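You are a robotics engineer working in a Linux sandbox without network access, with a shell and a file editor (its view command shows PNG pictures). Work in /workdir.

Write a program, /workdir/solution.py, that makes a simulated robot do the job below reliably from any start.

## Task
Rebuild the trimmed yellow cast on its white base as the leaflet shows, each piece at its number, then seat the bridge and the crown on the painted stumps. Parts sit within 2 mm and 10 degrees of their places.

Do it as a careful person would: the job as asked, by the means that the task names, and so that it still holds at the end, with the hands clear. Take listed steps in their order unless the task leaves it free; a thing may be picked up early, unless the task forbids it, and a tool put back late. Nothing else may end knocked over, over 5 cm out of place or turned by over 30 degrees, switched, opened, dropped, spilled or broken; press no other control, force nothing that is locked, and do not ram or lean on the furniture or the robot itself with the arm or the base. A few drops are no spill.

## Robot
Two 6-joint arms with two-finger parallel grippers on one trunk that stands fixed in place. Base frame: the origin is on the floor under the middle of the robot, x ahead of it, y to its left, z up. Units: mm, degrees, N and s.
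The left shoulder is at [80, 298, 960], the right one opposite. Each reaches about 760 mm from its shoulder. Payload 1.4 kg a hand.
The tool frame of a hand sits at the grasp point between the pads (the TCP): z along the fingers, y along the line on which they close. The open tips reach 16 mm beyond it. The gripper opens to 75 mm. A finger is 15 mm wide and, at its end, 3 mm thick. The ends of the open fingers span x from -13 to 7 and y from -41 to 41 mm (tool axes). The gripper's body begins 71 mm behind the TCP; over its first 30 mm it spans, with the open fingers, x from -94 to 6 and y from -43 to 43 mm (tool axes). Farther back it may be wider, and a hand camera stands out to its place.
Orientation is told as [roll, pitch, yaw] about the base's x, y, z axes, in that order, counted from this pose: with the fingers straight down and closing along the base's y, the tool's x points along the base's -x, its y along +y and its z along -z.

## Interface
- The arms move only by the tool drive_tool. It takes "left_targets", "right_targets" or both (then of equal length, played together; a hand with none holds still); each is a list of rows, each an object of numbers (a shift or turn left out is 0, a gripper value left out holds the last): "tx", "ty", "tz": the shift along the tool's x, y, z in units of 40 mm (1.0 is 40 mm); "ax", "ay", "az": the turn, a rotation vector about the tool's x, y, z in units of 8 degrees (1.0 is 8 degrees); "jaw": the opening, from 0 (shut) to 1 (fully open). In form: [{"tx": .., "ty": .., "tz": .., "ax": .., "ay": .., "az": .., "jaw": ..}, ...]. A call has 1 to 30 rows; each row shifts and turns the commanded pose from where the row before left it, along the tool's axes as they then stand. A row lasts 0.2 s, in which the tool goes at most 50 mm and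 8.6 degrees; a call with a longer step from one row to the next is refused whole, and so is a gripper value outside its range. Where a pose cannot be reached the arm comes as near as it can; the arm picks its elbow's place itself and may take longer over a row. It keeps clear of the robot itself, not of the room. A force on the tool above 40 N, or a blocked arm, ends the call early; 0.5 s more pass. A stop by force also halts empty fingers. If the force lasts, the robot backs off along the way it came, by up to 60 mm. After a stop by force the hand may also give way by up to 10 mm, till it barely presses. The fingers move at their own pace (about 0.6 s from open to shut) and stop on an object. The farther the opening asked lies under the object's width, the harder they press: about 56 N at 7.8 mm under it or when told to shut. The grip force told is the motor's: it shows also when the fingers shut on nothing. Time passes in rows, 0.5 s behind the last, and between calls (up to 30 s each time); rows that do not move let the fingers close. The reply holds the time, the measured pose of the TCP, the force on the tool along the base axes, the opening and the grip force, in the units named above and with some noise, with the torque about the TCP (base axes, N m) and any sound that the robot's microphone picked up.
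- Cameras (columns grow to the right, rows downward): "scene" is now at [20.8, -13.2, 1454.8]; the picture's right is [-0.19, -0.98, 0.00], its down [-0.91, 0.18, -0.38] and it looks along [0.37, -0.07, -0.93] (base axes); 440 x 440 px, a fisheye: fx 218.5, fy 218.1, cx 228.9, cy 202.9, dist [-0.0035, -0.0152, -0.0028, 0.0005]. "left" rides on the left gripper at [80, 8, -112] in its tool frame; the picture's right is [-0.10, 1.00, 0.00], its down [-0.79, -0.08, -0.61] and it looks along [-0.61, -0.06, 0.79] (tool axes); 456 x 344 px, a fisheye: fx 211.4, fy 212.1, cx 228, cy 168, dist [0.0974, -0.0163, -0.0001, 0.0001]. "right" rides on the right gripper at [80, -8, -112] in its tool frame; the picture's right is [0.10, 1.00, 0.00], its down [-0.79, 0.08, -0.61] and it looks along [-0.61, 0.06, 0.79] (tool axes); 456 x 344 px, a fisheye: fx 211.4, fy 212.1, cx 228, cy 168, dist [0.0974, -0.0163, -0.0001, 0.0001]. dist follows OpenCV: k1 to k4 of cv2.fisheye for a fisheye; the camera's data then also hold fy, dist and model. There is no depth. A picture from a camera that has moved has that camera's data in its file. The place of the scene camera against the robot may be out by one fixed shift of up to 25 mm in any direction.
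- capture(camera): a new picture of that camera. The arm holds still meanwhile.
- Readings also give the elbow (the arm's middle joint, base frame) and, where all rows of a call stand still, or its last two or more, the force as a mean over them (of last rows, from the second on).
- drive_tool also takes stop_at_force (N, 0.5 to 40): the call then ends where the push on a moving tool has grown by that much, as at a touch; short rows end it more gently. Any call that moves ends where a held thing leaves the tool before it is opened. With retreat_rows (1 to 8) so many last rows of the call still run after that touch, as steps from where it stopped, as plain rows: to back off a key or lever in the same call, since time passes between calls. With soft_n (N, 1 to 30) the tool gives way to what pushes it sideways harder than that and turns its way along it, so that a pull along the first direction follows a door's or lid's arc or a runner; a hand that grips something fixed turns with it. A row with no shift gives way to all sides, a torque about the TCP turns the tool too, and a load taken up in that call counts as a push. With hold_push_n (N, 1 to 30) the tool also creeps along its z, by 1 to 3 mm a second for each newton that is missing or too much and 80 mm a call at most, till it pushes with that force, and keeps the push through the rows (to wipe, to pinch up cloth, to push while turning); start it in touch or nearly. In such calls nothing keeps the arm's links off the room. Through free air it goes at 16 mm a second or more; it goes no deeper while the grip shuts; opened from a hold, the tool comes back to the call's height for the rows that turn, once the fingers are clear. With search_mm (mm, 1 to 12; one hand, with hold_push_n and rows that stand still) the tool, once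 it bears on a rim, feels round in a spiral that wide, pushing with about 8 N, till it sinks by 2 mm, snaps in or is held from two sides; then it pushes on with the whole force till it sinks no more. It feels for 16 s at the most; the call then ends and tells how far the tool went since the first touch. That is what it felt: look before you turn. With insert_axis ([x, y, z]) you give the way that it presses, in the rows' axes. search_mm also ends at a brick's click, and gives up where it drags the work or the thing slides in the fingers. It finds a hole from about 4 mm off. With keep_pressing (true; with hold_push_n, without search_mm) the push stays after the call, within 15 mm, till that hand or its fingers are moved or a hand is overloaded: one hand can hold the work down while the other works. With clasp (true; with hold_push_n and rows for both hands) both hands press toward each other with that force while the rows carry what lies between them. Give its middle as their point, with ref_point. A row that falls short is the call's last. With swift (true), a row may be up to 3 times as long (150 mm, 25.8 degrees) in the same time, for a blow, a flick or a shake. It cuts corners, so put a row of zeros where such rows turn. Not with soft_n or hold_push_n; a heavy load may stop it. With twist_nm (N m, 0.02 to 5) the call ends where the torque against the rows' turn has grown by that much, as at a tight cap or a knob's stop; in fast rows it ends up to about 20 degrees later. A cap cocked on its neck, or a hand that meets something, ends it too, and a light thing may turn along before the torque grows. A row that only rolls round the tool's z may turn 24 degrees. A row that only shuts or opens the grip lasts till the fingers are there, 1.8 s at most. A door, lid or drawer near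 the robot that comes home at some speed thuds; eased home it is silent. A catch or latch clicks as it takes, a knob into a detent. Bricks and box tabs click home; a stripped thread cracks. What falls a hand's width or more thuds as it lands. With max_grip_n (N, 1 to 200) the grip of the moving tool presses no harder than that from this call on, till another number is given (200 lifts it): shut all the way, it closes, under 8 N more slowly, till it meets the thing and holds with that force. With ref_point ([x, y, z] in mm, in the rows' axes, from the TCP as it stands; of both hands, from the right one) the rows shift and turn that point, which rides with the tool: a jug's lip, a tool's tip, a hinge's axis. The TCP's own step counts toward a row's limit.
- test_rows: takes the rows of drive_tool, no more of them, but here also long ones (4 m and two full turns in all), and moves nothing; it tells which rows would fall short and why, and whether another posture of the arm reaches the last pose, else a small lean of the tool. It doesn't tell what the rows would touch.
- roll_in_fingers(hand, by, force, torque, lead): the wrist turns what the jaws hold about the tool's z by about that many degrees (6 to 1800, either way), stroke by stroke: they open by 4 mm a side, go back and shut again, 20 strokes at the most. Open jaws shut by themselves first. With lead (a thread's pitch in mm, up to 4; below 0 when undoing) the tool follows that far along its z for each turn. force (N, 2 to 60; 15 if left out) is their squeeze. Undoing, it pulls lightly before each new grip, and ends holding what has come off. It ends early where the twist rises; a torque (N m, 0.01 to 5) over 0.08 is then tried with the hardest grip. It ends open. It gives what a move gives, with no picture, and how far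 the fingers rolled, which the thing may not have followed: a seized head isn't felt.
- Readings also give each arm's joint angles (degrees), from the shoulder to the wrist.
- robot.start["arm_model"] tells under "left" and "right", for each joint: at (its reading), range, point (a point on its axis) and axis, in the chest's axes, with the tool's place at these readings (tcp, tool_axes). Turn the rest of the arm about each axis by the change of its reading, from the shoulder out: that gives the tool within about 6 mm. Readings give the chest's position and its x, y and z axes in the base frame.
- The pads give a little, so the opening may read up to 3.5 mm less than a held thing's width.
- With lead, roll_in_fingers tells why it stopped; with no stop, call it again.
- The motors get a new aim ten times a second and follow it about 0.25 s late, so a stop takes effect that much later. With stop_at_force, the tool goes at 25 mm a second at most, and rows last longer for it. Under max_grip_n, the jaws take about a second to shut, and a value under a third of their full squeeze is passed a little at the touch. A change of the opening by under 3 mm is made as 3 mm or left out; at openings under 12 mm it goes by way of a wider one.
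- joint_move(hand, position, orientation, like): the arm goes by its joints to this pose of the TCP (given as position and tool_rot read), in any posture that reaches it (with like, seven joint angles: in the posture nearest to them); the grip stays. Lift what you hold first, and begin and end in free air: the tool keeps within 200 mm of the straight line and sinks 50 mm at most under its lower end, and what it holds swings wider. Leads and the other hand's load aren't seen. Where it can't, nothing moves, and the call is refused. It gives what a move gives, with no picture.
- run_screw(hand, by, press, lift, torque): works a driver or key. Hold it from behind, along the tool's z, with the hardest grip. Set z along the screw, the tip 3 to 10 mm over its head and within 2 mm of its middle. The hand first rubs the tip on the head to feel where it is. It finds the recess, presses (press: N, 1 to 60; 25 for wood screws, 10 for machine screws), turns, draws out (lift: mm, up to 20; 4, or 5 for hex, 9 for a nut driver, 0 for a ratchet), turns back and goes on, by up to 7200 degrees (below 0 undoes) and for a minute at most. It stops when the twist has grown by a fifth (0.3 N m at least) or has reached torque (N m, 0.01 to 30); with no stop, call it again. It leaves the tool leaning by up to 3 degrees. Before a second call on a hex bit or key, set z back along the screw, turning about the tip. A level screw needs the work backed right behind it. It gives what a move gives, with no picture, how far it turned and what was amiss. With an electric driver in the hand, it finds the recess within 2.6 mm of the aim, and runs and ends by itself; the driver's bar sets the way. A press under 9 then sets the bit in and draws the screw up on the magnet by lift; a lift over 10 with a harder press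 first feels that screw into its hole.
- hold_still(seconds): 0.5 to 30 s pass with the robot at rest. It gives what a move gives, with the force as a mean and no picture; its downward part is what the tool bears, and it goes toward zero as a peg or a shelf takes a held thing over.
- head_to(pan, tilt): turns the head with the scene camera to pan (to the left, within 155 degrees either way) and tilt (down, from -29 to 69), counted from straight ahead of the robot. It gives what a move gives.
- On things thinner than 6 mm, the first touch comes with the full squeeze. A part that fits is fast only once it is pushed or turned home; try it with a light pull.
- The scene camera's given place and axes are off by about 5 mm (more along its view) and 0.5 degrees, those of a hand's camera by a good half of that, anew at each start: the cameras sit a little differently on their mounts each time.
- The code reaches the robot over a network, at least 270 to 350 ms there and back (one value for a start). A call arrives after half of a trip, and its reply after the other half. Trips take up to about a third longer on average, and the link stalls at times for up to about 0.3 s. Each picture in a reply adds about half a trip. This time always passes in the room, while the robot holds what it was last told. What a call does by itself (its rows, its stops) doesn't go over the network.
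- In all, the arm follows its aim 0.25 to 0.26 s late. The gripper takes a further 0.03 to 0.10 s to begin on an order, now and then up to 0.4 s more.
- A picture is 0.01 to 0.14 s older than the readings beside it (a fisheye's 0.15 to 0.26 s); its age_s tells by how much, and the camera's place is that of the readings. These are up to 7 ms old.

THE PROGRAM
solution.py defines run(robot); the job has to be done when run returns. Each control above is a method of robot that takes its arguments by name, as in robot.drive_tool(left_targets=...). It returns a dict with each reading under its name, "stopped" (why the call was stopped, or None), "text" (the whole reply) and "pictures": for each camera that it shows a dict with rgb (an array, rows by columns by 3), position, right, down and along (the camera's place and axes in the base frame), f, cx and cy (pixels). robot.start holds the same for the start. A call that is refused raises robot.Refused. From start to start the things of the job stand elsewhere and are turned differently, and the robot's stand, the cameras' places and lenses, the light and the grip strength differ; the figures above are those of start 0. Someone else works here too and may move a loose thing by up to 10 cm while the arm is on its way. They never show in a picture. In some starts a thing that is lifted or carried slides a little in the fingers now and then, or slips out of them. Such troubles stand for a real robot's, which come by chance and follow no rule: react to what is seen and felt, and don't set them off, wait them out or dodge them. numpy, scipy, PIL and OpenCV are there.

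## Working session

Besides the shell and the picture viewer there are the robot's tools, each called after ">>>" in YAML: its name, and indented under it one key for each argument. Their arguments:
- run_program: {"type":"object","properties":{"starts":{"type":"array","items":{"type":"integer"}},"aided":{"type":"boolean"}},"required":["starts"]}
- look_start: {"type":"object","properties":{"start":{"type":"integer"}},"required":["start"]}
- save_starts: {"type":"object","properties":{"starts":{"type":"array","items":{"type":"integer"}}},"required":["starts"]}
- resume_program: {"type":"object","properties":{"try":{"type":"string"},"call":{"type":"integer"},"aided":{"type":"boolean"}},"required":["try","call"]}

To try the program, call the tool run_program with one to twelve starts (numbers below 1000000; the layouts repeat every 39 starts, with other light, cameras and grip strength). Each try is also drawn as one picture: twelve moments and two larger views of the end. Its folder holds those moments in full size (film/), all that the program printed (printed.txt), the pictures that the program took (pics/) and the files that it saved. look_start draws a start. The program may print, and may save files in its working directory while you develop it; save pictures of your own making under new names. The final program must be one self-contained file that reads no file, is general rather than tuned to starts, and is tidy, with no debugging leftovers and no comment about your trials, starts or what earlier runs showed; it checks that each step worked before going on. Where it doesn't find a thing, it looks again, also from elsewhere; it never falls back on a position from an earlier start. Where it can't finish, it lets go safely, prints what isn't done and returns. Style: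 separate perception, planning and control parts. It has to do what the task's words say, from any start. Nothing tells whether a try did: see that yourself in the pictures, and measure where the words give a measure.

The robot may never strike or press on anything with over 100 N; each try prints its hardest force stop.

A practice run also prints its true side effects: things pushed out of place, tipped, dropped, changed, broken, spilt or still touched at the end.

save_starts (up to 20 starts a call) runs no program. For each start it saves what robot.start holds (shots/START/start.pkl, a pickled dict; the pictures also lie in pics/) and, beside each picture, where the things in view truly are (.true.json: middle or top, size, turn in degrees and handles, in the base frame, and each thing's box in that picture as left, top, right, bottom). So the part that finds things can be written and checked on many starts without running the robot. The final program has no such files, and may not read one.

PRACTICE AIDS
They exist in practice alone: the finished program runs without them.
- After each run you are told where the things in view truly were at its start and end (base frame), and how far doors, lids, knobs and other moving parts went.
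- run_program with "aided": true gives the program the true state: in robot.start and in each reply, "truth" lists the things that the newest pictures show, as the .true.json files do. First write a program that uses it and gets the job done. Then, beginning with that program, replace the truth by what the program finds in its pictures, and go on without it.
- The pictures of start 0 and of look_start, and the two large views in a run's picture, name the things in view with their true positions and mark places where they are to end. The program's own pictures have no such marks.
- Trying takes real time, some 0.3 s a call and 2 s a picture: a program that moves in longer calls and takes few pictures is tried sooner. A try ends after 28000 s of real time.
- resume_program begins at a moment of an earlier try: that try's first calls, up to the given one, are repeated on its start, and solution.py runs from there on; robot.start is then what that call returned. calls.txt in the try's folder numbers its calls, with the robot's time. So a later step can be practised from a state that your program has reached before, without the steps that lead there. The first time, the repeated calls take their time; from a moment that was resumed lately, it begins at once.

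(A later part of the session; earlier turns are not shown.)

```bash
cd /workdir && cat src/75_handling.py
```

```text
# ======================================================================================
# Control: picking parts up, putting them down and seating them.
# ======================================================================================

@dataclass
class Hold:
    """A part in a hand: the grip that was meant, its pose in the tool's frame, and the opening that was read on it."""
    arm: Arm
    find: Find
    grip: Grips
    pose: np.ndarray
    opening: float
    doubt: float

    @property
    def part(self):
        return self.find.part

    @property
    def square_pose(self):
        return squared(self.pose, self.grip.poses)

    @property
    def load(self):
        return apply(self.pose, self.part.hull)

    @property
    def foot(self):
        """The middle of the part's lower end, in the tool's frame."""
        return apply(self.pose, (0, 0, -self.part.foot))

    def tool_for(self, pose):
        return pose @ inverse(self.pose)


class Aim:
    """How far a held part's foot may truly be from where it is seen, given where it came to bear.

    Places are in the seat's frame, with z the height over being home. The sight of the foot errs
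    mostly along the line of sight, and a little to the near side; a landing beside the hole tells
    by how much. Now and then the part has also slid unseen.
    """

    def __init__(self, part, sight, doubt):
        self.entry, self.window = part.entry, 1.0 if part.foot else 0.75
        random, count = np.random.default_rng(0), 12000
        errors = random.normal(size=(count, 1)) * doubt * sight + random.normal(size=(count, 3)) * (0.5, 0.5, 0.4)
        kind = random.random((count, 1))
        slides = random.normal((0, 0, -1.5), (1.2, 0.6, 2.0), (count, 3))
        self.errors = 1.3 * sight + errors * np.where(kind < 0.2, 2.0, 1.0) + slides * (kind > 0.9)
        self.belief = np.ones(count) / count
        self.lead = np.zeros(2)

    @property
    def place(self):
        """Where the foot had best be seen as it meets the hole."""
        marks = np.arange(-6, 6.1, 0.2)
        chances = ndimage.gaussian_filter(np.histogram2d(*-self.errors[:, :2].T, marks, weights=self.belief)[0], 3)
        cell = np.unravel_index(chances.argmax(), chances.shape)
        return np.r_[marks[list(cell)] + 0.1, self.entry - self.belief @ self.errors[:, 2]]

    def weigh(self, seen):
        """The belief after the foot was seen to bear somewhere."""
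        true = seen + self.errors
        over = np.exp(-(np.linalg.norm(true[:, :2], axis=1) / (self.window + 0.15)) ** 4)
        height = true[:, 2] - self.entry
        on_top = np.exp(-0.5 * (height / 0.5) ** 2) / 1.25
        sunk = ((height < 0) & (true[:, 2] > -0.8)) / (self.entry + 0.8)
        belief = self.belief * (over * (0.75 * sunk + 0.25 * on_top) + (1 - over) * (0.8 * on_top + 0.02 * sunk)
                                + 0.02 * (height > 0) + 1e-4)
        return belief / belief.sum()

    def height(self, seen):
        """How high over its home the part likely is."""
        return seen[2] + self.weigh(seen) @ self.errors[:, 2]

    def well_in(self, seen):
        """Whether the part is likely so far in that it can be let go."""
        true = seen + self.errors
        return self.weigh(seen) @ ((np.linalg.norm(true[:, :2], axis=1) < self.window + 0.8) & (true[:, 2] < 0.65 * self.entry)) > 0.65

    def missed(self, seen, aimed):
        self.lead = np.clip(0.8 * self.lead + 0.3 * np.clip(aimed[:2] - seen[:2], -2, 2), -2, 2)
        self.belief = self.weigh(seen)


class Handler(Workplace):
    GRIP_FORCE = 25.0

    def __init__(self, robot):
        super().__init__(robot)
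        self.hold = None
        self.cast_in_doubt = False

    def clear_view(self, arm, find, older=None):
        """A view of a loose part. Where something may be in the way, an older view serves, or else one from higher up."""
        for _ in range(3 * (find.floor is not None)):
            eye = arm.calibration.camera(arm.joints)[:3, 3]
            if self.room.hidden(lowest_seen(find.part, find.pose, find.floor), eye, find.part) < 3:
                break
            if older is not None:
                return older
            arm.rise(15)
        return replace(self.view(arm, find.part), shaded=True)

    def sight(self, view, find, across, up, yaw=2.0, toppled=False):
        """Fits a loose part that may be off by those spreads, or even have toppled, to a view.

        Returns its find, and its pose as this very view has it.
        """
        if find.floor is None:
            base = self.base_in(view, self.room.base, (find.part.shape, find.pose), 3.5)
            return find, base @ inverse(self.room.base) @ find.pose
        view = self.with_cast(view)
        options = []
        for reach in (0, 3 + 2 * across, 18):
            patch = Patch(find.seen_in(view), find.part.material, middle_of(np.vstack(find.lumps())), reach)
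            options.append(refit(find, [view], [patch], across, up, 0.4, 0.3 if find.part is CROWN else yaw))
            seen, fit = max(options, key=lambda item: item[0].score - 0.008 * np.sum((item[0].middle - find.middle) ** 2) / across ** 2)
            if reach and seen.score > 0.8 and fit.support > 0.45:
                break
        shot(self.active, view, 'sight', [(find.part, fit.pose)], score=seen.score, support=fit.support, d=change_between(find.pose, fit.pose), guess=find, first=yaw>2) #DEV
        if seen.score < 0.55 or fit.support < (0.2 if seen.score > 0.8 else 0.35) or (toppled and lies_otherwise(seen, view)):
            self.room.lose(find.part, find.pose)
            raise Trouble("the %s is not where it was" % find.part.name)
        self.room.loose[find.part] = seen
        return seen, turned_to(fit.pose, seen.pose, find.part.middle)

    def feel_floor(self, arm, find, tool, width):
        """Touches down beside a part with the open fingers, if there is room, to learn the height of what bears it."""
        if find.floor is None:
            return None
        drop = tip_heights(tool, width) - find.floor
        tool = lifted(tool, -drop)
        body, tips = self.room.clearance(lifted(tool, 4), width + PICK_PLAY, find.part)
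        roomy = body > 11 and tips > 1 and arm.kinematics.margin(arm.calibration.joints_for(tool)) > 2
        if not ((roomy or drop < 3) and arm.lower(tool)):
            return None
        off = tip_heights(arm.tool, width) - find.floor + 0.3
        if off > 8:
            self.room.lose(find.part, find.pose)
            raise Trouble("the fingers do not get down beside the %s" % find.part.name)
        return off

    def pick(self, find, arm, grip):
        """Takes a part with a grip and lifts it clear."""
        part, tool = find.part, find.pose @ grip.poses
        rise = hover_rise(tool, part, find.pose)
        arm.jaw = (grip.widths + PICK_PLAY) / FULL_OPENING
        self.travel(arm, arm.calibration.joints_for(lifted(tool, rise)))
        arm.reset_command()
        view = self.clear_view(arm, find)
        planned, (find, pose) = find, self.sight(view, find, 5, 2.5, 5.0)
        if np.any(np.greater(separation(planned.pose, find.pose), (12, 15))):
            raise Trouble("the %s has been moved" % part.name)

        def goal():
            tool = pose @ grip.poses
            tool = turned_to(tool, arm.tool, PAD_MIDDLE) if separation(tool, arm.tool)[1] < 3.5 else tool
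            return tool if find.floor is None else lifted(tool, max(0, find.floor + 0.6 - tip_heights(tool, grip.widths)))

        for _ in range(3):
            arm.slide(lifted(goal(), rise - 10))
            view = self.clear_view(arm, find, view)
            _, pose = self.sight(view, find, 2.5, 2.0)
            if np.linalg.norm(arm.miss(goal(), PAD_MIDDLE)[:2]) < 3:
                break
        off = self.feel_floor(arm, find, goal(), grip.widths)
        if off is not None:
            find = find.on_floor(find.floor + off, pose, view.camera[:3, 3])
            view = self.clear_view(arm, find, view)
            find, pose = self.sight(view, find, 3, 0.5)
        arm.slide(goal(), 5)
        closing = unit(arm.tool[:3, 1] * [1, 1, 0])
        axes = np.array([closing, np.cross(closing, (0, 0, 1)), (0, 0, 1)])
        allowed = np.array([2.0, 1.4, 1.2] if part in PIECES and lean(find.pose) < 1 else [2.0, 1.2, 0.8])
        for tries in range(9):
            view = self.clear_view(arm, find, view)
            _, pose = self.sight(view, find, *((2.5, 2.0) if off is None else (1.5, 0.6)))
            miss = arm.miss(goal(), PAD_MIDDLE)
            excess = np.abs(axes @ miss[:3] / allowed).max()
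            if excess < 1 + 0.15 * tries or tries == 8:
                break
            arm.nudge(miss, PAD_MIDDLE, (1, 1, 1.5, 0.25, 0.25, 0.25))
        if excess > 2.2:
            raise Trouble("the fingers do not get to the %s" % part.name)
        before = arm.tool #DEV
        self.room.lose(part, find.pose)
        self.cast_in_doubt |= find.floor is None or find.floor > BENCH + 40
        for force, rows, excess in ((5.0, 7, 5.0), (self.GRIP_FORCE, 3, 4.0 if grip.rough else 1.5)):
            light = arm.opening #DEV
            arm.set_fingers(0, rows, max_grip_n=force)
            if not (2 if grip.rough else grip.widths - 4) < arm.opening < grip.widths + excess:
                say('miss', part.name, 'w', round(grip.widths, 1), light, arm.opening, force) #DEV
                raise Trouble("the fingers do not hold the %s as meant" % part.name)
        say('pick', part.name, arm.hand, 'R' * grip.rough, 'tilt', round(np.degrees(np.arcsin(tool[2, 0]))), 'off', off and round(off, 1), 'tries', tries, (axes@miss[:3]).round(1), 'w', round(grip.widths, 1), light, arm.opening, 'F', arm.reply[arm.hand + '_grip_force'], 'sc %.2f' % find.score, 'sank', fmt(change_between(before, arm.tool))[:3]) #DEV
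        self.hold = Hold(arm, find, grip, squared(inverse(arm.tool) @ pose, grip.poses), arm.opening, 2.5 if off is None else 1.2)
        arm.rise(13, 4)
        arm.rise(24 - 10 * (not find.racked))
        self.hold.pose = self.watch_hold(self.view(arm))

    def watch_hold(self, view, cast=None):
        """Checks the held part in a view. Returns its pose in the tool's frame."""
        hold = self.hold
        if hold.arm.opening < hold.opening - 3.5:
            raise Trouble("the %s has left the fingers" % hold.part.name)
        if hold.grip.rough:
            return hold.pose
        bodies = [] if cast is None else [(cast_shape(tuple(self.room.seated)), cast)]
        local = in_frame(replace(view, shaded=True), hold.arm.tool, bodies)
        fit, score, slid = track_held(local, hold.part, hold.pose, -hold.arm.tool[2, :3])
        shot(hold.arm, view, 'held', [(hold.part, hold.arm.tool @ fit.pose)], cast=cast, seated=list(self.room.seated), score=score, support=fit.support, held=hold.pose, d=change_between(hold.pose, fit.pose)) #DEV
        if slid:
            say('slid', fmt(change_between(hold.pose, fit.pose))) #DEV
            hold.pose, hold.doubt = fit.pose, 2.5
        return fit.pose

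    def let_go(self, play):
        """Eases the grip off so that nothing is flung, opens the fingers by some play, and draws them up."""
        hold, self.hold = self.hold, None
        hold.arm.relax()
        hold.arm.set_fingers(0, 5, max_grip_n=2)
        note(kind='eased', was=hold.opening, now=hold.arm.opening, force=hold.arm.reply[hold.arm.hand + '_grip_force']) #DEV
        hold.arm.set_fingers(hold.opening + 2.5, 4)
        hold.arm.set_fingers(hold.opening + 1 + play, max_grip_n=self.GRIP_FORCE)
        hold.arm.rise(hover_rise(hold.arm.tool, hold.part, hold.arm.tool @ hold.pose))

    def put_down(self, pose):
        """Sets the held part on the bench at a pose, and takes the hand's weight off it before letting go."""
        hold, arm = self.hold, self.hold.arm
        rest, pose = pose, poised(hold.part, pose)
        self.travel(arm, arm.calibration.joints_for(lifted(hold.tool_for(pose), 28)), hold.load)
        arm.reset_command()
        self.watch_hold(self.view(arm))
        hold.pose = hold.square_pose
        arm.slide(lifted(hold.tool_for(pose), 7))
        if not arm.lower(hold.tool_for(shift(*(arm.tool @ hold.pose - pose)[:2, 3], 0) @ pose)):
            raise Trouble("the %s does not meet the bench" % hold.part.name)
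        point = hold.load[apply(arm.tool, hold.load)[:, 2].argmin()]
        free = lifted(turned_to(arm.tool, hold.tool_for(pose), point), 1.3)
        for tries in range(6):
            miss = arm.miss(free, point)
            if abs(miss[2]) < 0.9 + 0.1 * tries and np.linalg.norm(miss[3:5]) < 0.6 + 0.1 * tries:
                break
            arm.nudge(miss, point, (0.1, 0.1, 1, 1, 1, 0.1))
        reached = arm.tool @ hold.pose
        say('put', round(lean(pose)), pose[2, :2].round(1), tries, fmt(change_between(pose, arm.tool @ hold.pose)), miss[2].round(1)) #DEV
        self.let_go(PICK_PLAY - 2)
        if all(rest[2, :3] @ other[2, :3] < 0.9999 for other in hold.part.rests):
            return self.room.lose(hold.part, reached)
        find = self.room.loose[hold.part] = Find(hold.part, rest).moved_to(reached)
        self.room.map_heights()
        self.sight(self.clear_view(arm, find), find, 3, 2.5, 5.0, toppled=True)

    def base_in(self, view, guess, body, play):
        """The base's pose as a view has it, in which one more body may hide it."""
        fit = follow_base(in_frame(view, np.eye(4), [body]), guess, self.room.seated, play)
        note(kind='base', support=fit.support, evidence=fit.evidence, d=change_between(guess, fit.pose)) #DEV
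        if fit.support < 0.5:
            shot(self.active, view, 'lost', [], cast=guess, seated=list(self.room.seated), support=fit.support) #DEV
            raise BaseMoved("the base is not where it was")
        return fit.pose

    def watch_seat(self, base, play=2.5):
        """Looks at the held part and the base. Returns the base's pose as this view has it, and the part's in the tool."""
        hold, view = self.hold, self.view(self.hold.arm)
        base = self.base_in(view, base, (hold.part.shape, hold.arm.tool @ hold.pose), play)
        return base, self.watch_hold(view, base)

    def approach_seat(self, beside):
        """Brings the held part to just over a place beside its seat. Returns what watch_seat does."""
        hold, arm, part = self.hold, self.hold.arm, self.hold.part
        hover = Planner.SEAT_HOVER + part.foot - part.seat[2, 3]
        over = self.room.base @ part.seat @ shift(*beside, hover)
        self.travel(arm, arm.calibration.joints_for(hold.tool_for(over)), hold.load)
        arm.reset_command()
        base, held = self.watch_seat(self.room.base, 4.0)
        if separation(base, self.room.base)[0] > 6:
            self.room.base = shift(*base[:2, 3], BENCH + BASE_HEIGHT) @ turn("z", heading(base))
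        for height in (part.entry + 13, part.entry + 4):
            for _ in range(3):
                before, goal = hold.pose, part.seat @ shift(*beside, height)
                arm.slide(base @ goal @ inverse(held), 6)
                base, held = self.watch_seat(base)
                miss = arm.miss(base @ goal @ inverse(held), hold.foot)
                if np.linalg.norm(miss[:2]) < 3 and np.linalg.norm(miss[3:]) < 2.5 and hold.pose is before:
                    break
        return base, held

    def insert(self):
        """Touches the held part down beside its seat, pecks it in and presses it home."""
        hold, arm, part = self.hold, self.hold.arm, self.hold.part
        beside = landing_beside(part, self.room.seated)
        base, held = self.approach_seat(beside)

        def seen():
            return apply(inverse(base @ part.seat) @ arm.tool @ held, (0, 0, -part.foot)) + [0, 0, part.foot]

        sight = unit((inverse(base @ part.seat) @ arm.tool)[:3, :3] @ (hold.foot - arm.calibration.mount[:3, 3]))
        aim, aimed, bearing, pose = Aim(part, sight, hold.doubt), np.r_[beside, part.entry], False, hold.pose
        line = '' #DEV
        first = base
        for _ in range(12):
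            if np.any(np.greater(separation(first, base), 5)):
                break
            arm.peck(arm.miss(base @ part.seat @ shift(*aimed + [*aim.lead, 0]) @ inverse(held), hold.foot), hold.foot, bearing)
            base, held = self.watch_seat(base)
            if hold.pose is not pose:
                aim, pose = Aim(part, sight, hold.doubt), hold.pose
            bearing = True
            line += ' %s' % seen().round(1) #DEV
            if np.linalg.norm(seen()[:2]) > 12:
                break
            if aim.height(seen()) < part.entry - 1.0:
                for force in (6, 11, 16):
                    before = seen()[2]
                    arm.press(force, hold.foot)
                    base, held = self.watch_seat(base)
                    line += ' P%s' % seen().round(1) #DEV
                    if force > 6 and (aim.height(seen()) < 0.8 or before - seen()[2] < 0.4):
                        break
                if aim.well_in(seen()):
                    say('in', line, 'aim', aim.place.round(1), 'h %.1f' % aim.height(seen()), fmt(to_twist(inverse(base @ part.seat) @ arm.tool @ held))[3:]) #DEV
                    return self.let_go(RELEASE_PLAY - 1)
                aim.missed(seen(), seen())
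                arm.relax()
                arm.rise(aim.place[2] + 3 - seen()[2], 4)
                base, held = self.watch_seat(base)
                bearing = False
            else:
                aim.missed(seen(), aimed)
            aimed = aim.place
        say('out', line) #DEV
        raise Stuck("the %s does not go in" % part.name)

    def side_view(self, part, others=()):
        """A near, low view of a part's seat, from another side than the other views."""
        seat = self.room.base @ part.seat
        point = apply(seat, (0, 0, 4))
        sides = [unit(view.camera[:3, 3] - point) for view in others]
        view = self.close_view(point, lambda d: 2 * np.abs(d[..., 2] - 0.5) + 0.7 * np.maximum(0.7 + d @ seat[:3, 1], 0)
                               + 3 * np.maximum(-0.55 - d @ seat[:3, 0], 0) * (part in PIECES[1:])
                               + sum(2 * np.maximum(d @ side - 0.5, 0) for side in sides))
        if view is None:
            raise Trouble("no arm can look at the seat of the %s" % part.name)
        return view

    def push_home(self, part):
        """Presses on top of a part in its seat with the shut fingers."""
        room, corners = self.room, part.shape.corners
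        top = np.r_[0, 0, corners[np.linalg.norm(corners[:, :2], axis=1) < 6, 2].max()]
        tools = upright_tool(*(a.ravel() for a in np.meshgrid(np.arange(0, 360, 15), np.arange(-40, 21, 8))))
        points = np.c_[np.clip(-40 * tools[:, 2, 0], -5, 6), np.zeros(len(tools)), np.full(len(tools), 16.0)]
        tools[:, :3, 3] = apply(room.base @ part.seat, top) - np.einsum("nij,nj->ni", tools[:, :3, :3], points)
        costs = reach_costs([arm.calibration for arm in self.arms], tools, (0, 25)) + 2 * (1 + tools[:, 2, 2])
        add_crowding(room, part, costs, tools, np.zeros(len(tools)), -0.5, 2.5)
        index, best = np.unravel_index(costs.argmin(), costs.shape)
        if not np.isfinite(costs[index, best]):
            raise Trouble("no hand can press on the %s" % part.name)
        arm, tool, base = self.arms[index], inverse(room.base) @ tools[best], room.base
        arm.jaw = 0.0
        self.travel(arm, arm.calibration.joints_for(lifted(base @ tool, 25)))
        arm.reset_command()
        for height in (12, 7):
            base = follow_base(self.view(arm), base, set_in_order(room.seated + [part]), 3).pose
            arm.slide(lifted(base @ tool, height))
        if arm.lower(base @ tool):
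            arm.press(12, points[best], 0.6)
            arm.relax()
        arm.rise(25)

    def check_seat(self, part):
        """Makes sure that a part sits right, pressing it home if it is high; else it counts as loose again."""
        room, views, pushes = self.room, [], 0
        while True:
            views.append(self.side_view(part, views))
            offset, score = fit_seated(views, room.base, part, room.seated)
            shot(self.active, views[-1], 'check', [(part, room.base @ part.seat @ offset)], cast=room.base, seated=list(room.seated), score=score, d=to_twist(offset)) #DEV
            say('check', fmt(to_twist(offset))[2:], round(score, 2)) #DEV
            if sits_right(offset, score) or (pushes and sits_right(offset, score, 1.8, least=0.75)):
                room.seated = set_in_order(room.seated + [part])
                return
            if len(views) > 1:
                if not sits_right(offset, score, part.entry - 1, 15, 0.68) or pushes == 2:
                    break
                self.push_home(part)
                views, pushes = [], pushes + 1
        room.seated = [other for other in room.seated if other is not part]
        room.lose(part, room.base @ part.seat)
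        if sits_right(offset, score, np.inf, 180):
            room.loose[part] = Find(part, room.base @ part.seat @ offset, floor=None)
```

```bash
cd /workdir && cat src/80_run.py; cat dev/harness.py; cat dev/exp_run.py; cat dev/t_roll.py; cat dev/t_cr.py
```

```text
# ======================================================================================
# The job.
# ======================================================================================

class Job(Handler):
    def recover(self, trouble):
        """Draws the working hand clear after a step that went wrong, with its part if it still has it."""
        print("Trouble:", trouble)
        say(); budget() #DEV
        arm, hold = self.active, self.hold
        if arm is not None:
            arm.reset_command()
            if hold is not None and arm.opening < hold.opening - 3.5:
                self.hold = None
                self.room.lose(hold.part, arm.tool @ hold.pose)
            if self.hold is None and 3 < arm.opening < 45 and arm.jaw == 0:
                arm.set_fingers(arm.opening + 1.7, 4)
                arm.set_fingers(arm.opening + RELEASE_PLAY)
            lowest = apply(arm.tool, PAD_CORNERS if self.hold is None else hold.load)[:, 2].min()
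            over_cast = self.room.from_rim(arm.tool[:3, 3]) < 25
            floor, self.cast_in_doubt = BENCH + (BASE_HEIGHT + 33 if over_cast else 48), self.cast_in_doubt or over_cast
            if lowest < floor - 3:
                arm.rise(floor - lowest)
        if isinstance(trouble, BaseMoved):
            self.find_cast()
            self.room.map_heights()

    def persist(self, step, rounds, failure):
        """Takes a step until it works, drawing clear after each trouble."""
        trouble = None
        for _ in range(rounds):
            try:
                if trouble is not None:
                    self.recover(trouble)
                return step(trouble)
            except Hopeless:
                raise
            except (Trouble, self.robot.Refused) as error:
                trouble = error
        raise Hopeless("%s (%s)" % (failure, trouble))

    def get_ready(self):
        """Finds the base and the leaflet, calibrates the arms and finds the parts."""
        def find_base_and_arms(_):
            if self.active is not None:
                self.park(self.active)
            self.overview()
            self.calibrate()

        def find_parts(_):
            self.survey()
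            self.find_parts()

        self.persist(find_base_and_arms, 4, "the base is not found")
        self.persist(find_parts, 3, "the bench cannot be surveyed")

    def planner(self, part, *options):
        return Planner(part, self.room, [arm.calibration for arm in self.arms], *options)

    def carry_on(self, planner, must_stage):
        """Takes the held part to its seat, or to the bench for another grip. Returns whether it went to its seat."""
        hold = self.hold
        state = self.arms.index(hold.arm), hold.square_pose, hold.opening + 1, hold.arm.tool[:3, 3]
        try:
            stage = planner.dropping_place(*state) if hold.grip.rough else planner.destination(*state, must_stage)
        except NoGrip:
            if not planner.give:
                raise
            stage = planner.dropping_place(*state)
        if stage is None:
            self.insert()
        else:
            planner.staged.append(stage)
            self.put_down(stage)
        return stage is None

    def place(self, part):
        """Takes a part to its seat, changing the grip on the way or beginning again as often as need be.

        It is left for later if one of the parts before it turns out to be missing.
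        """
        shunned, staged, failed, give, released = [], [], [], 0.0, False

        def attempt(trouble):
            nonlocal give, released
            if isinstance(trouble, NoGrip):
                give = min(give + 0.7, 2.8)
                if self.hold is None and part in self.room.loose:
                    self.look_around(self.room.loose[part].middle)
            elif not isinstance(trouble, BaseMoved):
                failed.append(self.hold)
            stuck = isinstance(trouble, Stuck) or sum(hold is self.hold for hold in failed) > 1
            for _ in range(7):
                if released:
                    self.check_seat(part)
                    released = False
                    if part not in self.room.seated:
                        raise Trouble("the %s does not sit right" % part.name)
                elif self.cast_in_doubt and self.hold is None:
                    self.review()
                if self.hold is None and self.missing()[:1] != [part]:
                    return
                find = None if self.hold else self.room.loose.get(part) or self.seek(part)
                planner = self.planner(part, shunned, staged, give)
                if find:
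                    index, grip = planner.first_grip(find)
                    shunned.append((index, grip.poses))
                    self.pick(find, self.arms[index], grip)
                released = self.carry_on(planner, stuck and not find)
            raise Trouble("no grip on the %s has led to its seat" % part.name)

        self.persist(attempt, 14, "the %s is not seated" % part.name)

    def missing(self):
        return [part for part in PARTS if part not in self.room.seated]

    def review(self, _=None):
        """Looks over the cast from up to three sides, and checks anew the parts that are in doubt."""
        room = self.room
        for group in ((PIECES[1], PIECES[0], PIECES[2], BRIDGE), (PIECES[3], PIECES[4]), (PIECES[5], PIECES[6], CROWN)):
            parts = set_in_order(set(group) & set(room.seated))
            view = self.side_view(group[0]) if parts else None
            for part in parts:
                offset, score = fit_seated([view], room.base, part, room.seated)
                say('review', part.name[:5], fmt(to_twist(offset))[2], round(score, 2)) if not sits_right(offset, score) else 0 #DEV
                if not sits_right(offset, score):
                    self.check_seat(part)
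        self.cast_in_doubt = False

    def assemble(self):
        """Seats the parts in their order, and looks over the cast when its pieces are in and when all is."""
        for _ in range(3 * len(PARTS)):
            part = self.missing()[0]
            self.place(part)
            checkpoint(str(PARTS.index(part) + 1), self) if part in self.room.seated else 0 #DEV
            if not self.missing() or (part in PIECES and self.missing()[0] not in PIECES):
                self.persist(self.review, 3, "the cast cannot be looked over")
            if not self.missing():
                return
        raise Hopeless("the parts do not stay in place")

    def leave(self, _=None):
        """Puts down what is still held, and parks the arm."""
        if self.hold is not None:
            hold, planner = self.hold, self.planner(self.hold.part, (), (), 2.8)
            self.put_down(planner.dropping_place(self.arms.index(hold.arm), hold.square_pose, hold.opening + 1, hold.arm.tool[:3, 3]))
        if self.active is not None:
            self.park(self.active)


def run(robot):
    job = Job(robot)
    try:
        job.get_ready()
        job.assemble()
    except Hopeless as trouble:
        print("Given up:", trouble)
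    try:
        job.persist(job.leave, 3, "the arm cannot be parked")
    except Hopeless as trouble:
        print("Given up:", trouble)
    missing = [part.name for part in job.missing()]
    print("Not in place: " + ", ".join(missing) if missing else "The cast is rebuilt, with the bridge and the crown on it.")


import pickle, sys, types, base64, zlib, time, traceback
np.set_printoptions(suppress=True, precision=2, linewidth=200)
PROXY=None; LOG=[]
def get_proxy(): return PROXY
class Proxy:
    def __init__(self, robot):
        global PROXY
        self.r=robot; self.n=0; self.start=robot.start; self.Refused=robot.Refused; PROXY=self; self.last=robot.start
        m=types.ModuleType(__name__); m.__dict__.update(globals()); sys.modules[__name__]=m
    def __reduce__(self): return (get_proxy,())
    def __getattr__(self,name):
        if name.startswith('__'): raise AttributeError(name)
        def call(**k):
            self.n+=1; self.last=getattr(self.r,name)(**k); return self.last
        return call
def checkpoint(name,*state):
    pickle.dump((PROXY.n,pickle.dumps(state)),open('ck_%s.pkl'%name,'wb')); say('CK',name)
def restore():
    n,s=pickle.loads(zlib.decompress(base64.b64decode(CK))); PROXY.n=n; return pickle.loads(s)
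def note(**k): LOG.append(dict(k,call=PROXY.n))
def save_log(): pickle.dump(LOG,open('log.pkl','wb'))
def snap(arm,**k):
    p=arm.look(); note(kind='pic',hand=arm.hand,camera=p.camera,joints=p.joints,tool=arm.tool,opening=arm.opening,**k); return p
def _by_name(name): return [p for p in PARTS if p.name==name][0]
Part.__reduce__=lambda self:(_by_name,(self.name,))

def fmt(c): return (np.asarray(c)*[1,1,1,57.3,57.3,57.3]).round(1)
def say(*a): open('say.txt','a').write(' '.join([str(PROXY.n)]+[re.sub(r' +',' ',str(x)).replace('[ ','[').replace(' ]',']') for x in a])+'\n')
import re
def shot(arm,view,what,parts,**k):
    p=view.picture; note(kind='shot',what=what,hand=arm.hand,rgb=cv2.imencode('.png',np.uint8(np.clip(p.rgb,0,255)))[1],camera=view.camera,opening=arm.opening,tool=arm.tool,joints=arm.joints,parts=parts,focal=p.focal,centre=p.centre,dist=p.distortion,truth=PROXY.last.get('truth'),**k)
TROUBLES=[]
def budget():
    TROUBLES.append(1)
    if len(TROUBLES)>=LIMIT: raise RuntimeError('too many troubles')
LIMIT=14
def run(robot):
    robot=Proxy(robot); t0=time.process_time()
    try:
        if CK:
            w,=restore(); w.cast_in_doubt=getattr(w,'cast_in_doubt',False)
        else:
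            w=Job(robot); w.get_ready(); checkpoint('0',w)
            say([(p.name[:3],round(float(f.score),1),round(lean(f.pose)),'R'*int(f.racked)) for p,f in w.room.loose.items() if f.score<1.05 or lean(f.pose)>1], len(w.room.loose))
        w.assemble()
        w.leave(); print('DONE')
    except Exception: print(traceback.format_exc()[-400:])
    finally: save_log(); say('cpu',round(time.process_time()-t0),'t',robot.last.get('time'))
# plans the chain from each rest of a part, taking the outcome from the basin map
exec(open("dev/t_all.py").read())
P=PARTS[int(sys.argv[1])]
def settle(P,T):
    u=T[2,:3]; pts=P.hull-centre_of_mass(P.shape); H=lambda u:-(u@pts.T).min(-1)
    for _ in range(200):
        a=unit(np.cross(u,(0.3,0.5,0.81))); r=unit(u+0.1*(ring(1,24)@np.array([a,np.cross(u,a)]))); h=H(r)
        if h.min()>H(u)-1e-4: break
        u=r[h.argmin()]
    rest=max(P.rests,key=lambda r:r[2,:3]@u)
    return max((shift(*apply(T,P.middle)[:2],BENCH)@turn('z',y)@rest for y in range(0,360,10)),key=lambda S:np.sum(S[:3,:3]*T[:3,:3]))
for k,rest in enumerate(P.rests):
    if len(sys.argv)>2 and k not in eval(sys.argv[2]): continue
    room=room_of(16); room.loose={}; room.seated=PARTS[:PARTS.index(P)]; T=shift(440,-190,BENCH)@turn('z',70*k)@rest; row=''; staged=[]; t=time.time()
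    try:
      for it in range(6):
        f=room.loose[P]=Find(P,T); row+=' %d%s'%(lean(T),T[2,:2].round(1))
        pl=Planner(P,room,cals,(),staged); i,g=pl.first_grip(f); del room.loose[P]; tool=T@g.poses; st=(i,inverse(g.poses),g.widths,tool[:3,3])
        d=pl.dropping_place(*st) if g.rough else pl.destination(*st)
        row+=' -%s(w%.0f c%.1f t%d)->'%('R'*g.rough,g.widths,g.costs,np.degrees(np.arcsin(tool[2,0])))
        if d is None: row+=' seat'; break
        staged.append(d); row+='%d'%lean(d); T=settle(P,d) if g.rough or any(d[2,:3]@l[2,:3]>.999 for l in P.leans) else d
    except Trouble as e: row+=' NOGRIP'
    print(row,'%.0fs'%(time.time()-t),flush=True)
exec(open("dev/t_all.py").read())
P=PARTS[int(sys.argv[1])]
g=grips_of(P); P.rests=P.rests+P.leans; print(len(g.costs))
room=room_of(16); room.loose={}; room.seated=PARTS[:PARTS.index(P)]
pl=Planner(P,room,cals)
F=np.array([np.min([pl.rest_costs(g,shift(440,-190,BENCH)@turn('z',y)@r,BENCH).min(0) for y in range(0,360,45)],0) for r in P.rests]+[pl.finish.min(0)])
for a in range(len(F)):
    print(('%3d%s'%(lean(P.rests[a]),P.rests[a][2,:2].round(1)) if a<len(P.rests) else 'seat').ljust(16),' '.join('%5.1f'%(F[a]+F[b]+g.costs).min() for b in range(len(F))))
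```

```bash
cd /workdir && (time python dev/t_cr.py 3) 2>&1 | cut -c1-200 | head -30; (time python dev/t_cr.py 4) 2>&1 | cut -c1-200 | head -30
```

```text
2690
  0[0. 0.]        -0.0   inf   inf   inf   inf   inf   inf   2.9   0.3   0.2
 89[ 0.9 -0.4]     inf   1.4   inf   inf   inf   inf   inf   2.0   inf   inf
 89[-0.8 -0.6]     inf   inf   1.1   inf   inf   inf   inf   1.6   inf   inf
112[ 0.  -0.9]     inf   inf   inf   1.6   2.2   inf   inf   1.7   inf   inf
175[0.1 0.1]       inf   inf   inf   2.2  -0.0   1.8   inf   6.5   inf   inf
119[-0.1  0.9]     inf   inf   inf   inf   1.8   1.7   inf   inf   inf   inf
 90[0.1 1. ]       inf   inf   inf   inf   inf   inf   1.2   inf   inf   inf
 90[ 0. -1.]       2.9   2.0   1.6   1.7   6.5   inf   inf   1.1   inf   inf
 48[ 0.7 -0.3]     0.3   inf   inf   inf   inf   inf   inf   inf   0.2   0.4
seat               0.2   inf   inf   inf   inf   inf   inf   inf   0.4   0.2

real	0m12.003s
user	0m15.290s
sys	0m0.864s
1607
  0[0. 0.]        -0.0   inf   inf   inf   inf   0.3   inf   inf   1.0
114[-0.  -0.9]     inf   1.6   2.0   inf   inf   inf   inf   1.6   inf
171[-0.1 -0.1]     inf   2.0   0.0   5.3   4.5   inf   inf   inf   inf
 90[-0.9 -0.4]     inf   inf   5.3   3.1   inf   4.1   inf   inf   inf
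113[0.  0.9]       inf   inf   4.5   inf   1.7   inf   2.3   inf   inf
 38[-0.6 -0.3]     0.3   inf   inf   4.1   inf   0.1   inf   inf   1.6
 90[0. 1.]         inf   inf   inf   inf   2.3   inf   2.1   inf   inf
 90[-0. -1.]       inf   1.6   inf   inf   inf   inf   inf   1.6   inf
seat               1.0   inf   inf   inf   inf   1.6   inf   inf   1.4

real	0m8.448s
user	0m11.475s
sys	0m0.541s
```

```bash
cd /workdir && cat src/20_models.py
```

```text
# ======================================================================================
# The things of the job, as shapes.
# ======================================================================================

BENCH = 740.0
BASE_HEIGHT = 54.0

# In the base's frame the top face is at z = 0 and the front teeth are toward -y.
BASE_OUTLINE = [(12.01, -40.81), (30.22, -30.70), (41.23, -8.66), (41.24, 23.52), (30.16, 35.65)]
# Sockets 1 to 7: x, y, the angle of the outward direction, and the outer and inner widths.
SOCKETS = [(-25.49, 12.54, 185.4, 5.35, 3.68), (-23.89, 2.18, 193.5, 5.35, 3.68), (-21.04, -6.49, 203.1, 5.35, 3.68),
           (-11.57, -19.51, 234.6, 9.34, 5.75), (14.63, -16.95, 316.2, 9.34, 5.75), (23.99, 2.22, 346.5, 5.35, 3.68),
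           (25.60, 12.55, 354.6, 5.35, 3.68)]
SOCKET_LENGTH = 8.03
BASE_DIGITS = [(-37.2, 11.3), (-35.3, -0.5), (-31.6, -10.9), (-18.2, -28.9), (23.0, -24.9), (35.2, -0.4), (37.2, 12.3)]


def prism(outline, bottom, top):
    return [(x, y, z) for z in (bottom, top) for x, y in outline]


def box(low, high):
    return np.array(list(itertools.product(*zip(low, high))), float)


def ring(radius, count=16):
    angles = np.arange(count) * 2 * np.pi / count
    return radius * np.c_[np.cos(angles), np.sin(angles)]


def socket_pose(index):
    """A socket's mouth in the base's frame: its -y points out of the arch."""
    x, y, outward, _, _ = SOCKETS[index]
    return shift(x, y, 0) @ turn("z", outward + 90)


def base_shape():
    outline = BASE_OUTLINE + [(-x, y) for x, y in BASE_OUTLINE[::-1]]
    half, holes = SOCKET_LENGTH / 2, []
    for index, (_, _, _, outer, inner) in enumerate(SOCKETS):
        mouth = [(-outer / 2, -half, 0), (outer / 2, -half, 0), (inner / 2, half, 0), (-inner / 2, half, 0)]
        holes.append((apply(socket_pose(index), mouth), (0, 0, 1), "dark"))
    return Shape([(prism(outline, -13, 0), "white"), (prism(ring(49), -16, -12), "hidden")], holes, spacing=1.3)


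BASE = base_shape()

# The cast is an arch that is sawn into seven pieces. Places on it are lengths from the front's middle.
# A piece's frame is at the root of its peg, with x along the arch and -y pointing out of it.
PIECE_NAMES = ("red die", "gap piece", "blue die", "short front piece", "long front piece", "green die", "molar piece")
ENDS = ((-52.9, -43.7), (-42.9, -32.75), (-32.05, -25.3), (-24.55, -0.05), (0.3, 32.15), (32.8, 42.9), (43.6, 52.85))
PEG_PLACES = (-48.3, -37.82, -28.64, -12.31, 16.31, 37.82, 48.3)
PEG_LENGTH, STUMP_FOOT, STUMP_HEIGHT, RIM_GAP = 9.8, 13.3, 4.6, 0.2
# Half of a cross-section, as (y, z).
DIE_SECTION = ((7, 0), (7, 10.4), (3.5, STUMP_FOOT))
GAP_SECTION = ((7, 0), (7, 9.85), (2.5, 12.45))
GUM_SECTION = ((7, 0), (7, 9.85), (4.4, 12.7), (2.2, 14.2))
# Place, width, depth, height, and the share of the width and of the depth that is left near the top.
TEETH = ((2.4, 4.1, 5.6, 21.2, 1.0, 0.54), (8.2, 4.9, 5.5, 21.3, 1.0, 0.54), (14.65, 6.1, 7.0, 20.9, 0.82, 0.59),
         (21.4, 5.6, 8.1, 19.8, 1.0, 0.94), (28.6, 6.4, 8.3, 19.7, 0.91, 0.94), (48.3, 9.3, 9.7, 20.8, 1.0, 0.98))
# Length, outer width and inner width, at the root and at the tip.
SMALL_PEG, LARGE_PEG = ((7.1, 3.8, 2.8), (5.8, 2.6, 1.85)), ((7.1, 7.9, 4.9), (5.6, 6.5, 4.1))
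# The colour, and the width and depth at the foot and at the top.
STUMPS = {0: ("red", (5.5, 6.0), (4.2, 4.8)), 2: ("blue", (3.3, 5.1), (2.4, 3.9)), 5: ("green", (5.5, 6.0), (4.2, 4.8))}
# The porcelain teeth, by the piece that they sit on: width, depth and height of the rim and of three rings.
CAPS = {0: ((7.3, 8.2, 0), (9.2, 10.3, 2.8), (9.5, 10.0, 5.5), (7.7, 7.9, 7.6)),
        1: ((5.4, 4.9, 1.2), (10.3, 10.5, 3.0), (10.5, 10.1, 5.6), (8.3, 7.7, 7.7)),
        2: ((4.8, 6.3, 0), (6.6, 8.5, 3.4), (6.8, 8.0, 5.7), (4.4, 6.4, 7.8)),
        5: ((7.2, 7.5, 0), (9.8, 10.4, 3.0), (9.6, 9.9, 4.9), (8.4, 8.2, 7.0))}
# The racks: a board, and the height at which the porcelain sits on its posts.
RACK_SIZE, RACK_TOP, POST_HEIGHT = (48.0, 190.0), 14.8, 7.5


def arch_pose(place):
    x = 26.04 * np.sin(np.linspace(-1.5, 1.5, 601))
    y = 23.83 - 46.87 * (1 - np.abs(x / 26.04) ** 2.25) ** (1 / 2.25)
    length = np.r_[0, np.cumsum(np.hypot(np.diff(x), np.diff(y)))]
    angle = np.degrees(np.arctan2(np.gradient(y), np.gradient(x)))
    x, y, angle = (np.interp(place + length[-1] / 2, length, column) for column in (x, y, angle))
    return shift(x, y, 0) @ turn("z", angle)


def oval(width, depth, height, corners=8):
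    circle = ring(1, 2 * corners)[1::2]
    outline = np.sign(circle) * np.abs(circle) ** 0.77 * [width, depth] * (0.49 + 0.24 / corners)
    return np.c_[outline, np.full(corners, height)]


def oblong(width, depth, height):
    return np.array([(x * width / 2, y * depth / 2, height) for x, y in ((-1, -1), (1, -1), (1, 1), (-1, 1))])


def tooth(width, depth, height, upper_width, upper_depth):
    upper = width * upper_width, depth * upper_depth
    return np.vstack([oval(0.8 * width, 0.8 * depth, 12.6), oval(width, depth, 15.1),
                      oval(*upper, height - 1.7), oval(0.65 * upper[0], 0.6 * upper[1], height)])


def piece_shape(index):
    own = inverse(arch_pose(PEG_PLACES[index]))
    start, end = ENDS[index]
    teeth = [(side * place, size) for place, *size in TEETH for side in (-1, 1)
             if start < side * place < end and index not in STUMPS]
    half = DIE_SECTION if index in STUMPS else GUM_SECTION if teeth else GAP_SECTION
    section = [(0, side * y - 0.2 * (len(teeth) > 1), z) for y, z in half for side in (-1, 1)]
    slices = [apply(own @ arch_pose(place), section) for place in np.linspace(start, end, max(1, len(teeth)) + 1)]
    parts = [(np.vstack(pair), "yellow") for pair in zip(slices, slices[1:])]
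    parts += [(apply(own @ arch_pose(place), tooth(*size)), "yellow") for place, size in teeth]
    peg = zip(LARGE_PEG if len(teeth) > 1 else SMALL_PEG, (0.3, -PEG_LENGTH))
    parts.append(([(side * width / 2, y * length / 2, z) for (length, outer, inner), z in peg
                   for y, width in ((-1, outer), (1, inner)) for side in (-1, 1)], "yellow"))
    if index in STUMPS:
        colour, foot, top = STUMPS[index]
        parts.append((np.vstack([oblong(*foot, STUMP_FOOT - 0.1), oblong(*top, STUMP_FOOT + STUMP_HEIGHT)]), colour))
    return Shape(parts)


def porcelain_shape(middle, indices):
    """Porcelain teeth in the frame of the middle one, which is at the level of their rims."""
    parts, hollows = [], []
    for index in indices:
        rim, *rings = CAPS[index]
        pose = inverse(arch_pose(PEG_PLACES[middle])) @ arch_pose(PEG_PLACES[index])
        points = np.vstack([oblong(*rim) if index in STUMPS else oval(*rim)] + [oval(*size, 12) for size in rings])
        parts.append((apply(pose, points), "porcelain"))
        if index in STUMPS:
            hollows.append((apply(pose, oblong(rim[0] - 1, rim[1] - 1, 0)[::-1]), (0, 0, -1), "dark"))
    return Shape(parts, hollows)


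def centre_of_mass(shape):
    return np.average([points.mean(0) for points in shape.parts], 0, [ConvexHull(points).volume for points in shape.parts])


def resting_poses(shape):
    """The poses in which a shape lies on the plane z = 0, the steadiest first. Of near ones, the squarest counts."""
    middle, hull, found = centre_of_mass(shape), ConvexHull(shape.corners), []
    for plane in np.unique(hull.equations.round(3), axis=0):
        axes = Rotation.align_vectors([[0, 0, -1]], [plane[:3]])[0].as_matrix()
        points = (shape.corners - middle) @ axes.T
        height = -points[:, 2].min()
        foot = ConvexHull(points[points[:, 2] < 0.25 - height, :2], qhull_options="QJ")
        steadiness, square = -foot.equations[:, 2].max() / height, np.abs(plane[:3]).max() > 0.98
        if steadiness > (-0.02 if square else 0.045):
            found.append((square, steadiness, shift(0, 0, height) @ make_pose(axes) @ shift(*-middle)))
    poses = []
    for _, steadiness, pose in sorted(found, key=lambda item: item[:2], reverse=True):
        if all(pose[2, :3] @ other[2, :3] < 0.95 for _, other in poses):
            poses.append((steadiness, pose))
    return [pose for _, pose in sorted(poses, key=lambda item: -item[0])]


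def rack_shape(middle=None, indices=()):
    """The bit of a rack under a part, in that part's frame, with the posts for those porcelain teeth."""
    top = -POST_HEIGHT if indices else 0.0
    posts = [(apply(inverse(arch_pose(PEG_PLACES[middle])) @ arch_pose(PEG_PLACES[index]),
                    np.vstack([oblong(*STUMPS[index][1], z) for z in (top, 0)])), "porcelain") for index in indices]
    return Shape([(box((-20, -20, top - RACK_TOP), (20, 20, top)), "wood")] + posts, spacing=20)


@dataclass(eq=False)
class Part:
    """A thing to be placed: its seat in the base's frame, and how high over that it enters.

    It stands upright on the plane z = -foot of its own frame. In a rack, its origin is at the height racked.
    On the bench it stays in its rests; let go in one of its leans, it falls upright.
    """
    name: str
    shape: Shape
    material: str
    seat: np.ndarray
    entry: float
    foot: float
    racked: float
    rack: Shape

    def __post_init__(self):
        self.hull = self.shape.corners[ConvexHull(self.shape.corners).vertices]
        self.middle = middle_of(self.hull)
        self.wide = np.ptp(self.hull[:, 0]) > 20
        self.upright = shift(*-self.middle[:2], self.foot)
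        rests, leans = [pose for pose in resting_poses(self.shape) if lean(pose) > 15], []
        if self.material == "porcelain":
            rests = [pose for pose in rests if lean(pose) > 80 and np.abs(pose[2, :2 - self.wide]).min() < 0.2]
            leans = [turn(axis, angle) @ self.upright for axis in "xy" for angle in (-27, 27)]
        self.rests = [self.upright] + rests
        self.leans = [shift(0, 0, -apply(pose, self.hull)[:, 2].min()) @ pose for pose in leans]


PIECES = [Part(name, piece_shape(index), "yellow", arch_pose(PEG_PLACES[index]), PEG_LENGTH, PEG_LENGTH, RACK_TOP, rack_shape())
          for index, name in enumerate(PIECE_NAMES)]
BRIDGE, CROWN = (Part(name, porcelain_shape(middle, indices), "porcelain", PIECES[middle].seat @ shift(0, 0, STUMP_FOOT + RIM_GAP),
                      STUMP_HEIGHT - RIM_GAP, 0.0, RACK_TOP + POST_HEIGHT, rack_shape(middle, [k for k in indices if k in STUMPS]))
                 for name, middle, indices in (("bridge", 1, (0, 1, 2)), ("crown", 5, (5,))))
PARTS = PIECES + [BRIDGE, CROWN]


def set_in_order(parts):
    return [part for part in PARTS if part in parts]


@functools.lru_cache(maxsize=None)
def cast_shape(seated):
    """The base with those parts in their seats."""
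    lumps = list(zip(BASE.parts, BASE.materials))
    for part in seated:
        lumps += [(apply(part.seat, points), material) for points, material in zip(part.shape.parts, part.shape.materials)]
    return Shape(lumps, [mark for mark, piece in zip(BASE.marks, PIECES) if piece not in seated], spacing=1.3)


# The leaflet's frame is on the bench under the middle of its lower edge, with y toward its back.
LEAFLET_WIDTH, LEAFLET_LENGTH, LEAFLET_LEAN, LEAFLET_DEPTH = 420.0, 297.0, 30.0, 193.0
LEAFLET_FACE = shift(0, 0, 7.5) @ turn("x", -LEAFLET_LEAN)
LEAFLET = Shape([(apply(LEAFLET_FACE, box((-LEAFLET_WIDTH / 2, 0, 0), (LEAFLET_WIDTH / 2, 1, LEAFLET_LENGTH))), "white")], spacing=6)

# The hand, in its tool frame.
CAMERA_AXES = np.array([[-0.0978, 0.9952, 0.0], [-0.7864, -0.0773, -0.6127], [-0.6098, -0.0599, 0.7903]]).T
FULL_OPENING = 75.0


def camera_mount(hand):
    mirror = np.diag([1.0, 1.0 if hand == "left" else -1.0, 1.0])
    axes = mirror @ CAMERA_AXES @ np.diag([mirror[1, 1], 1, 1])
    return make_pose(Rotation.from_matrix(axes).as_matrix(), mirror @ [80, 8, -112])


# Cuts through a finger: z, the x of its back edge, and from the closing plane the y of the inner
# and outer face at its front edge and of the inner face at its back edge.
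FINGER_FRONT = 6.0
FINGER_CUTS = ((15.4, -6.7, 0.0, 2.55, 0.0), (-11.7, -32.0, 1.2, 7.44, 1.2), (-38.0, -64.0, 3.0, 18.4, 5.0), (-60.0, -90.0, 4.0, 24.0, 6.0))
# The corners of a finger's inner face, and the point between the pads that a grip is steered by.
PAD_CORNERS = np.array([(6.5, 0, 16), (-5.5, 0, 16), (-32, 0, -11.7), (-64, 0, -38), (6.5, 0, -38)])
PAD_MIDDLE = np.array([0.0, 0.0, 12.0])


@functools.lru_cache(maxsize=None)
def fingers_shape(tenths):
    """Both fingers in the tool's frame, at an opening in tenths of a mm."""
    parts = []
    for side in (-1, 1):
        cuts = [[(x, side * (tenths / 20 + y), z) for x, y in ((FINGER_FRONT, inner), (FINGER_FRONT, outer), (back, rear), (back, rear + 0.5 * outer))]
                for z, back, inner, outer, rear in FINGER_CUTS]
        parts += [(cuts[0] + cuts[1], "black"), (cuts[1] + cuts[2], "black"), (cuts[2] + cuts[3], "hidden")]
    return Shape(parts, spacing=1.5)


def fingers(opening):
    return fingers_shape(max(0, round(10 * opening)))
```

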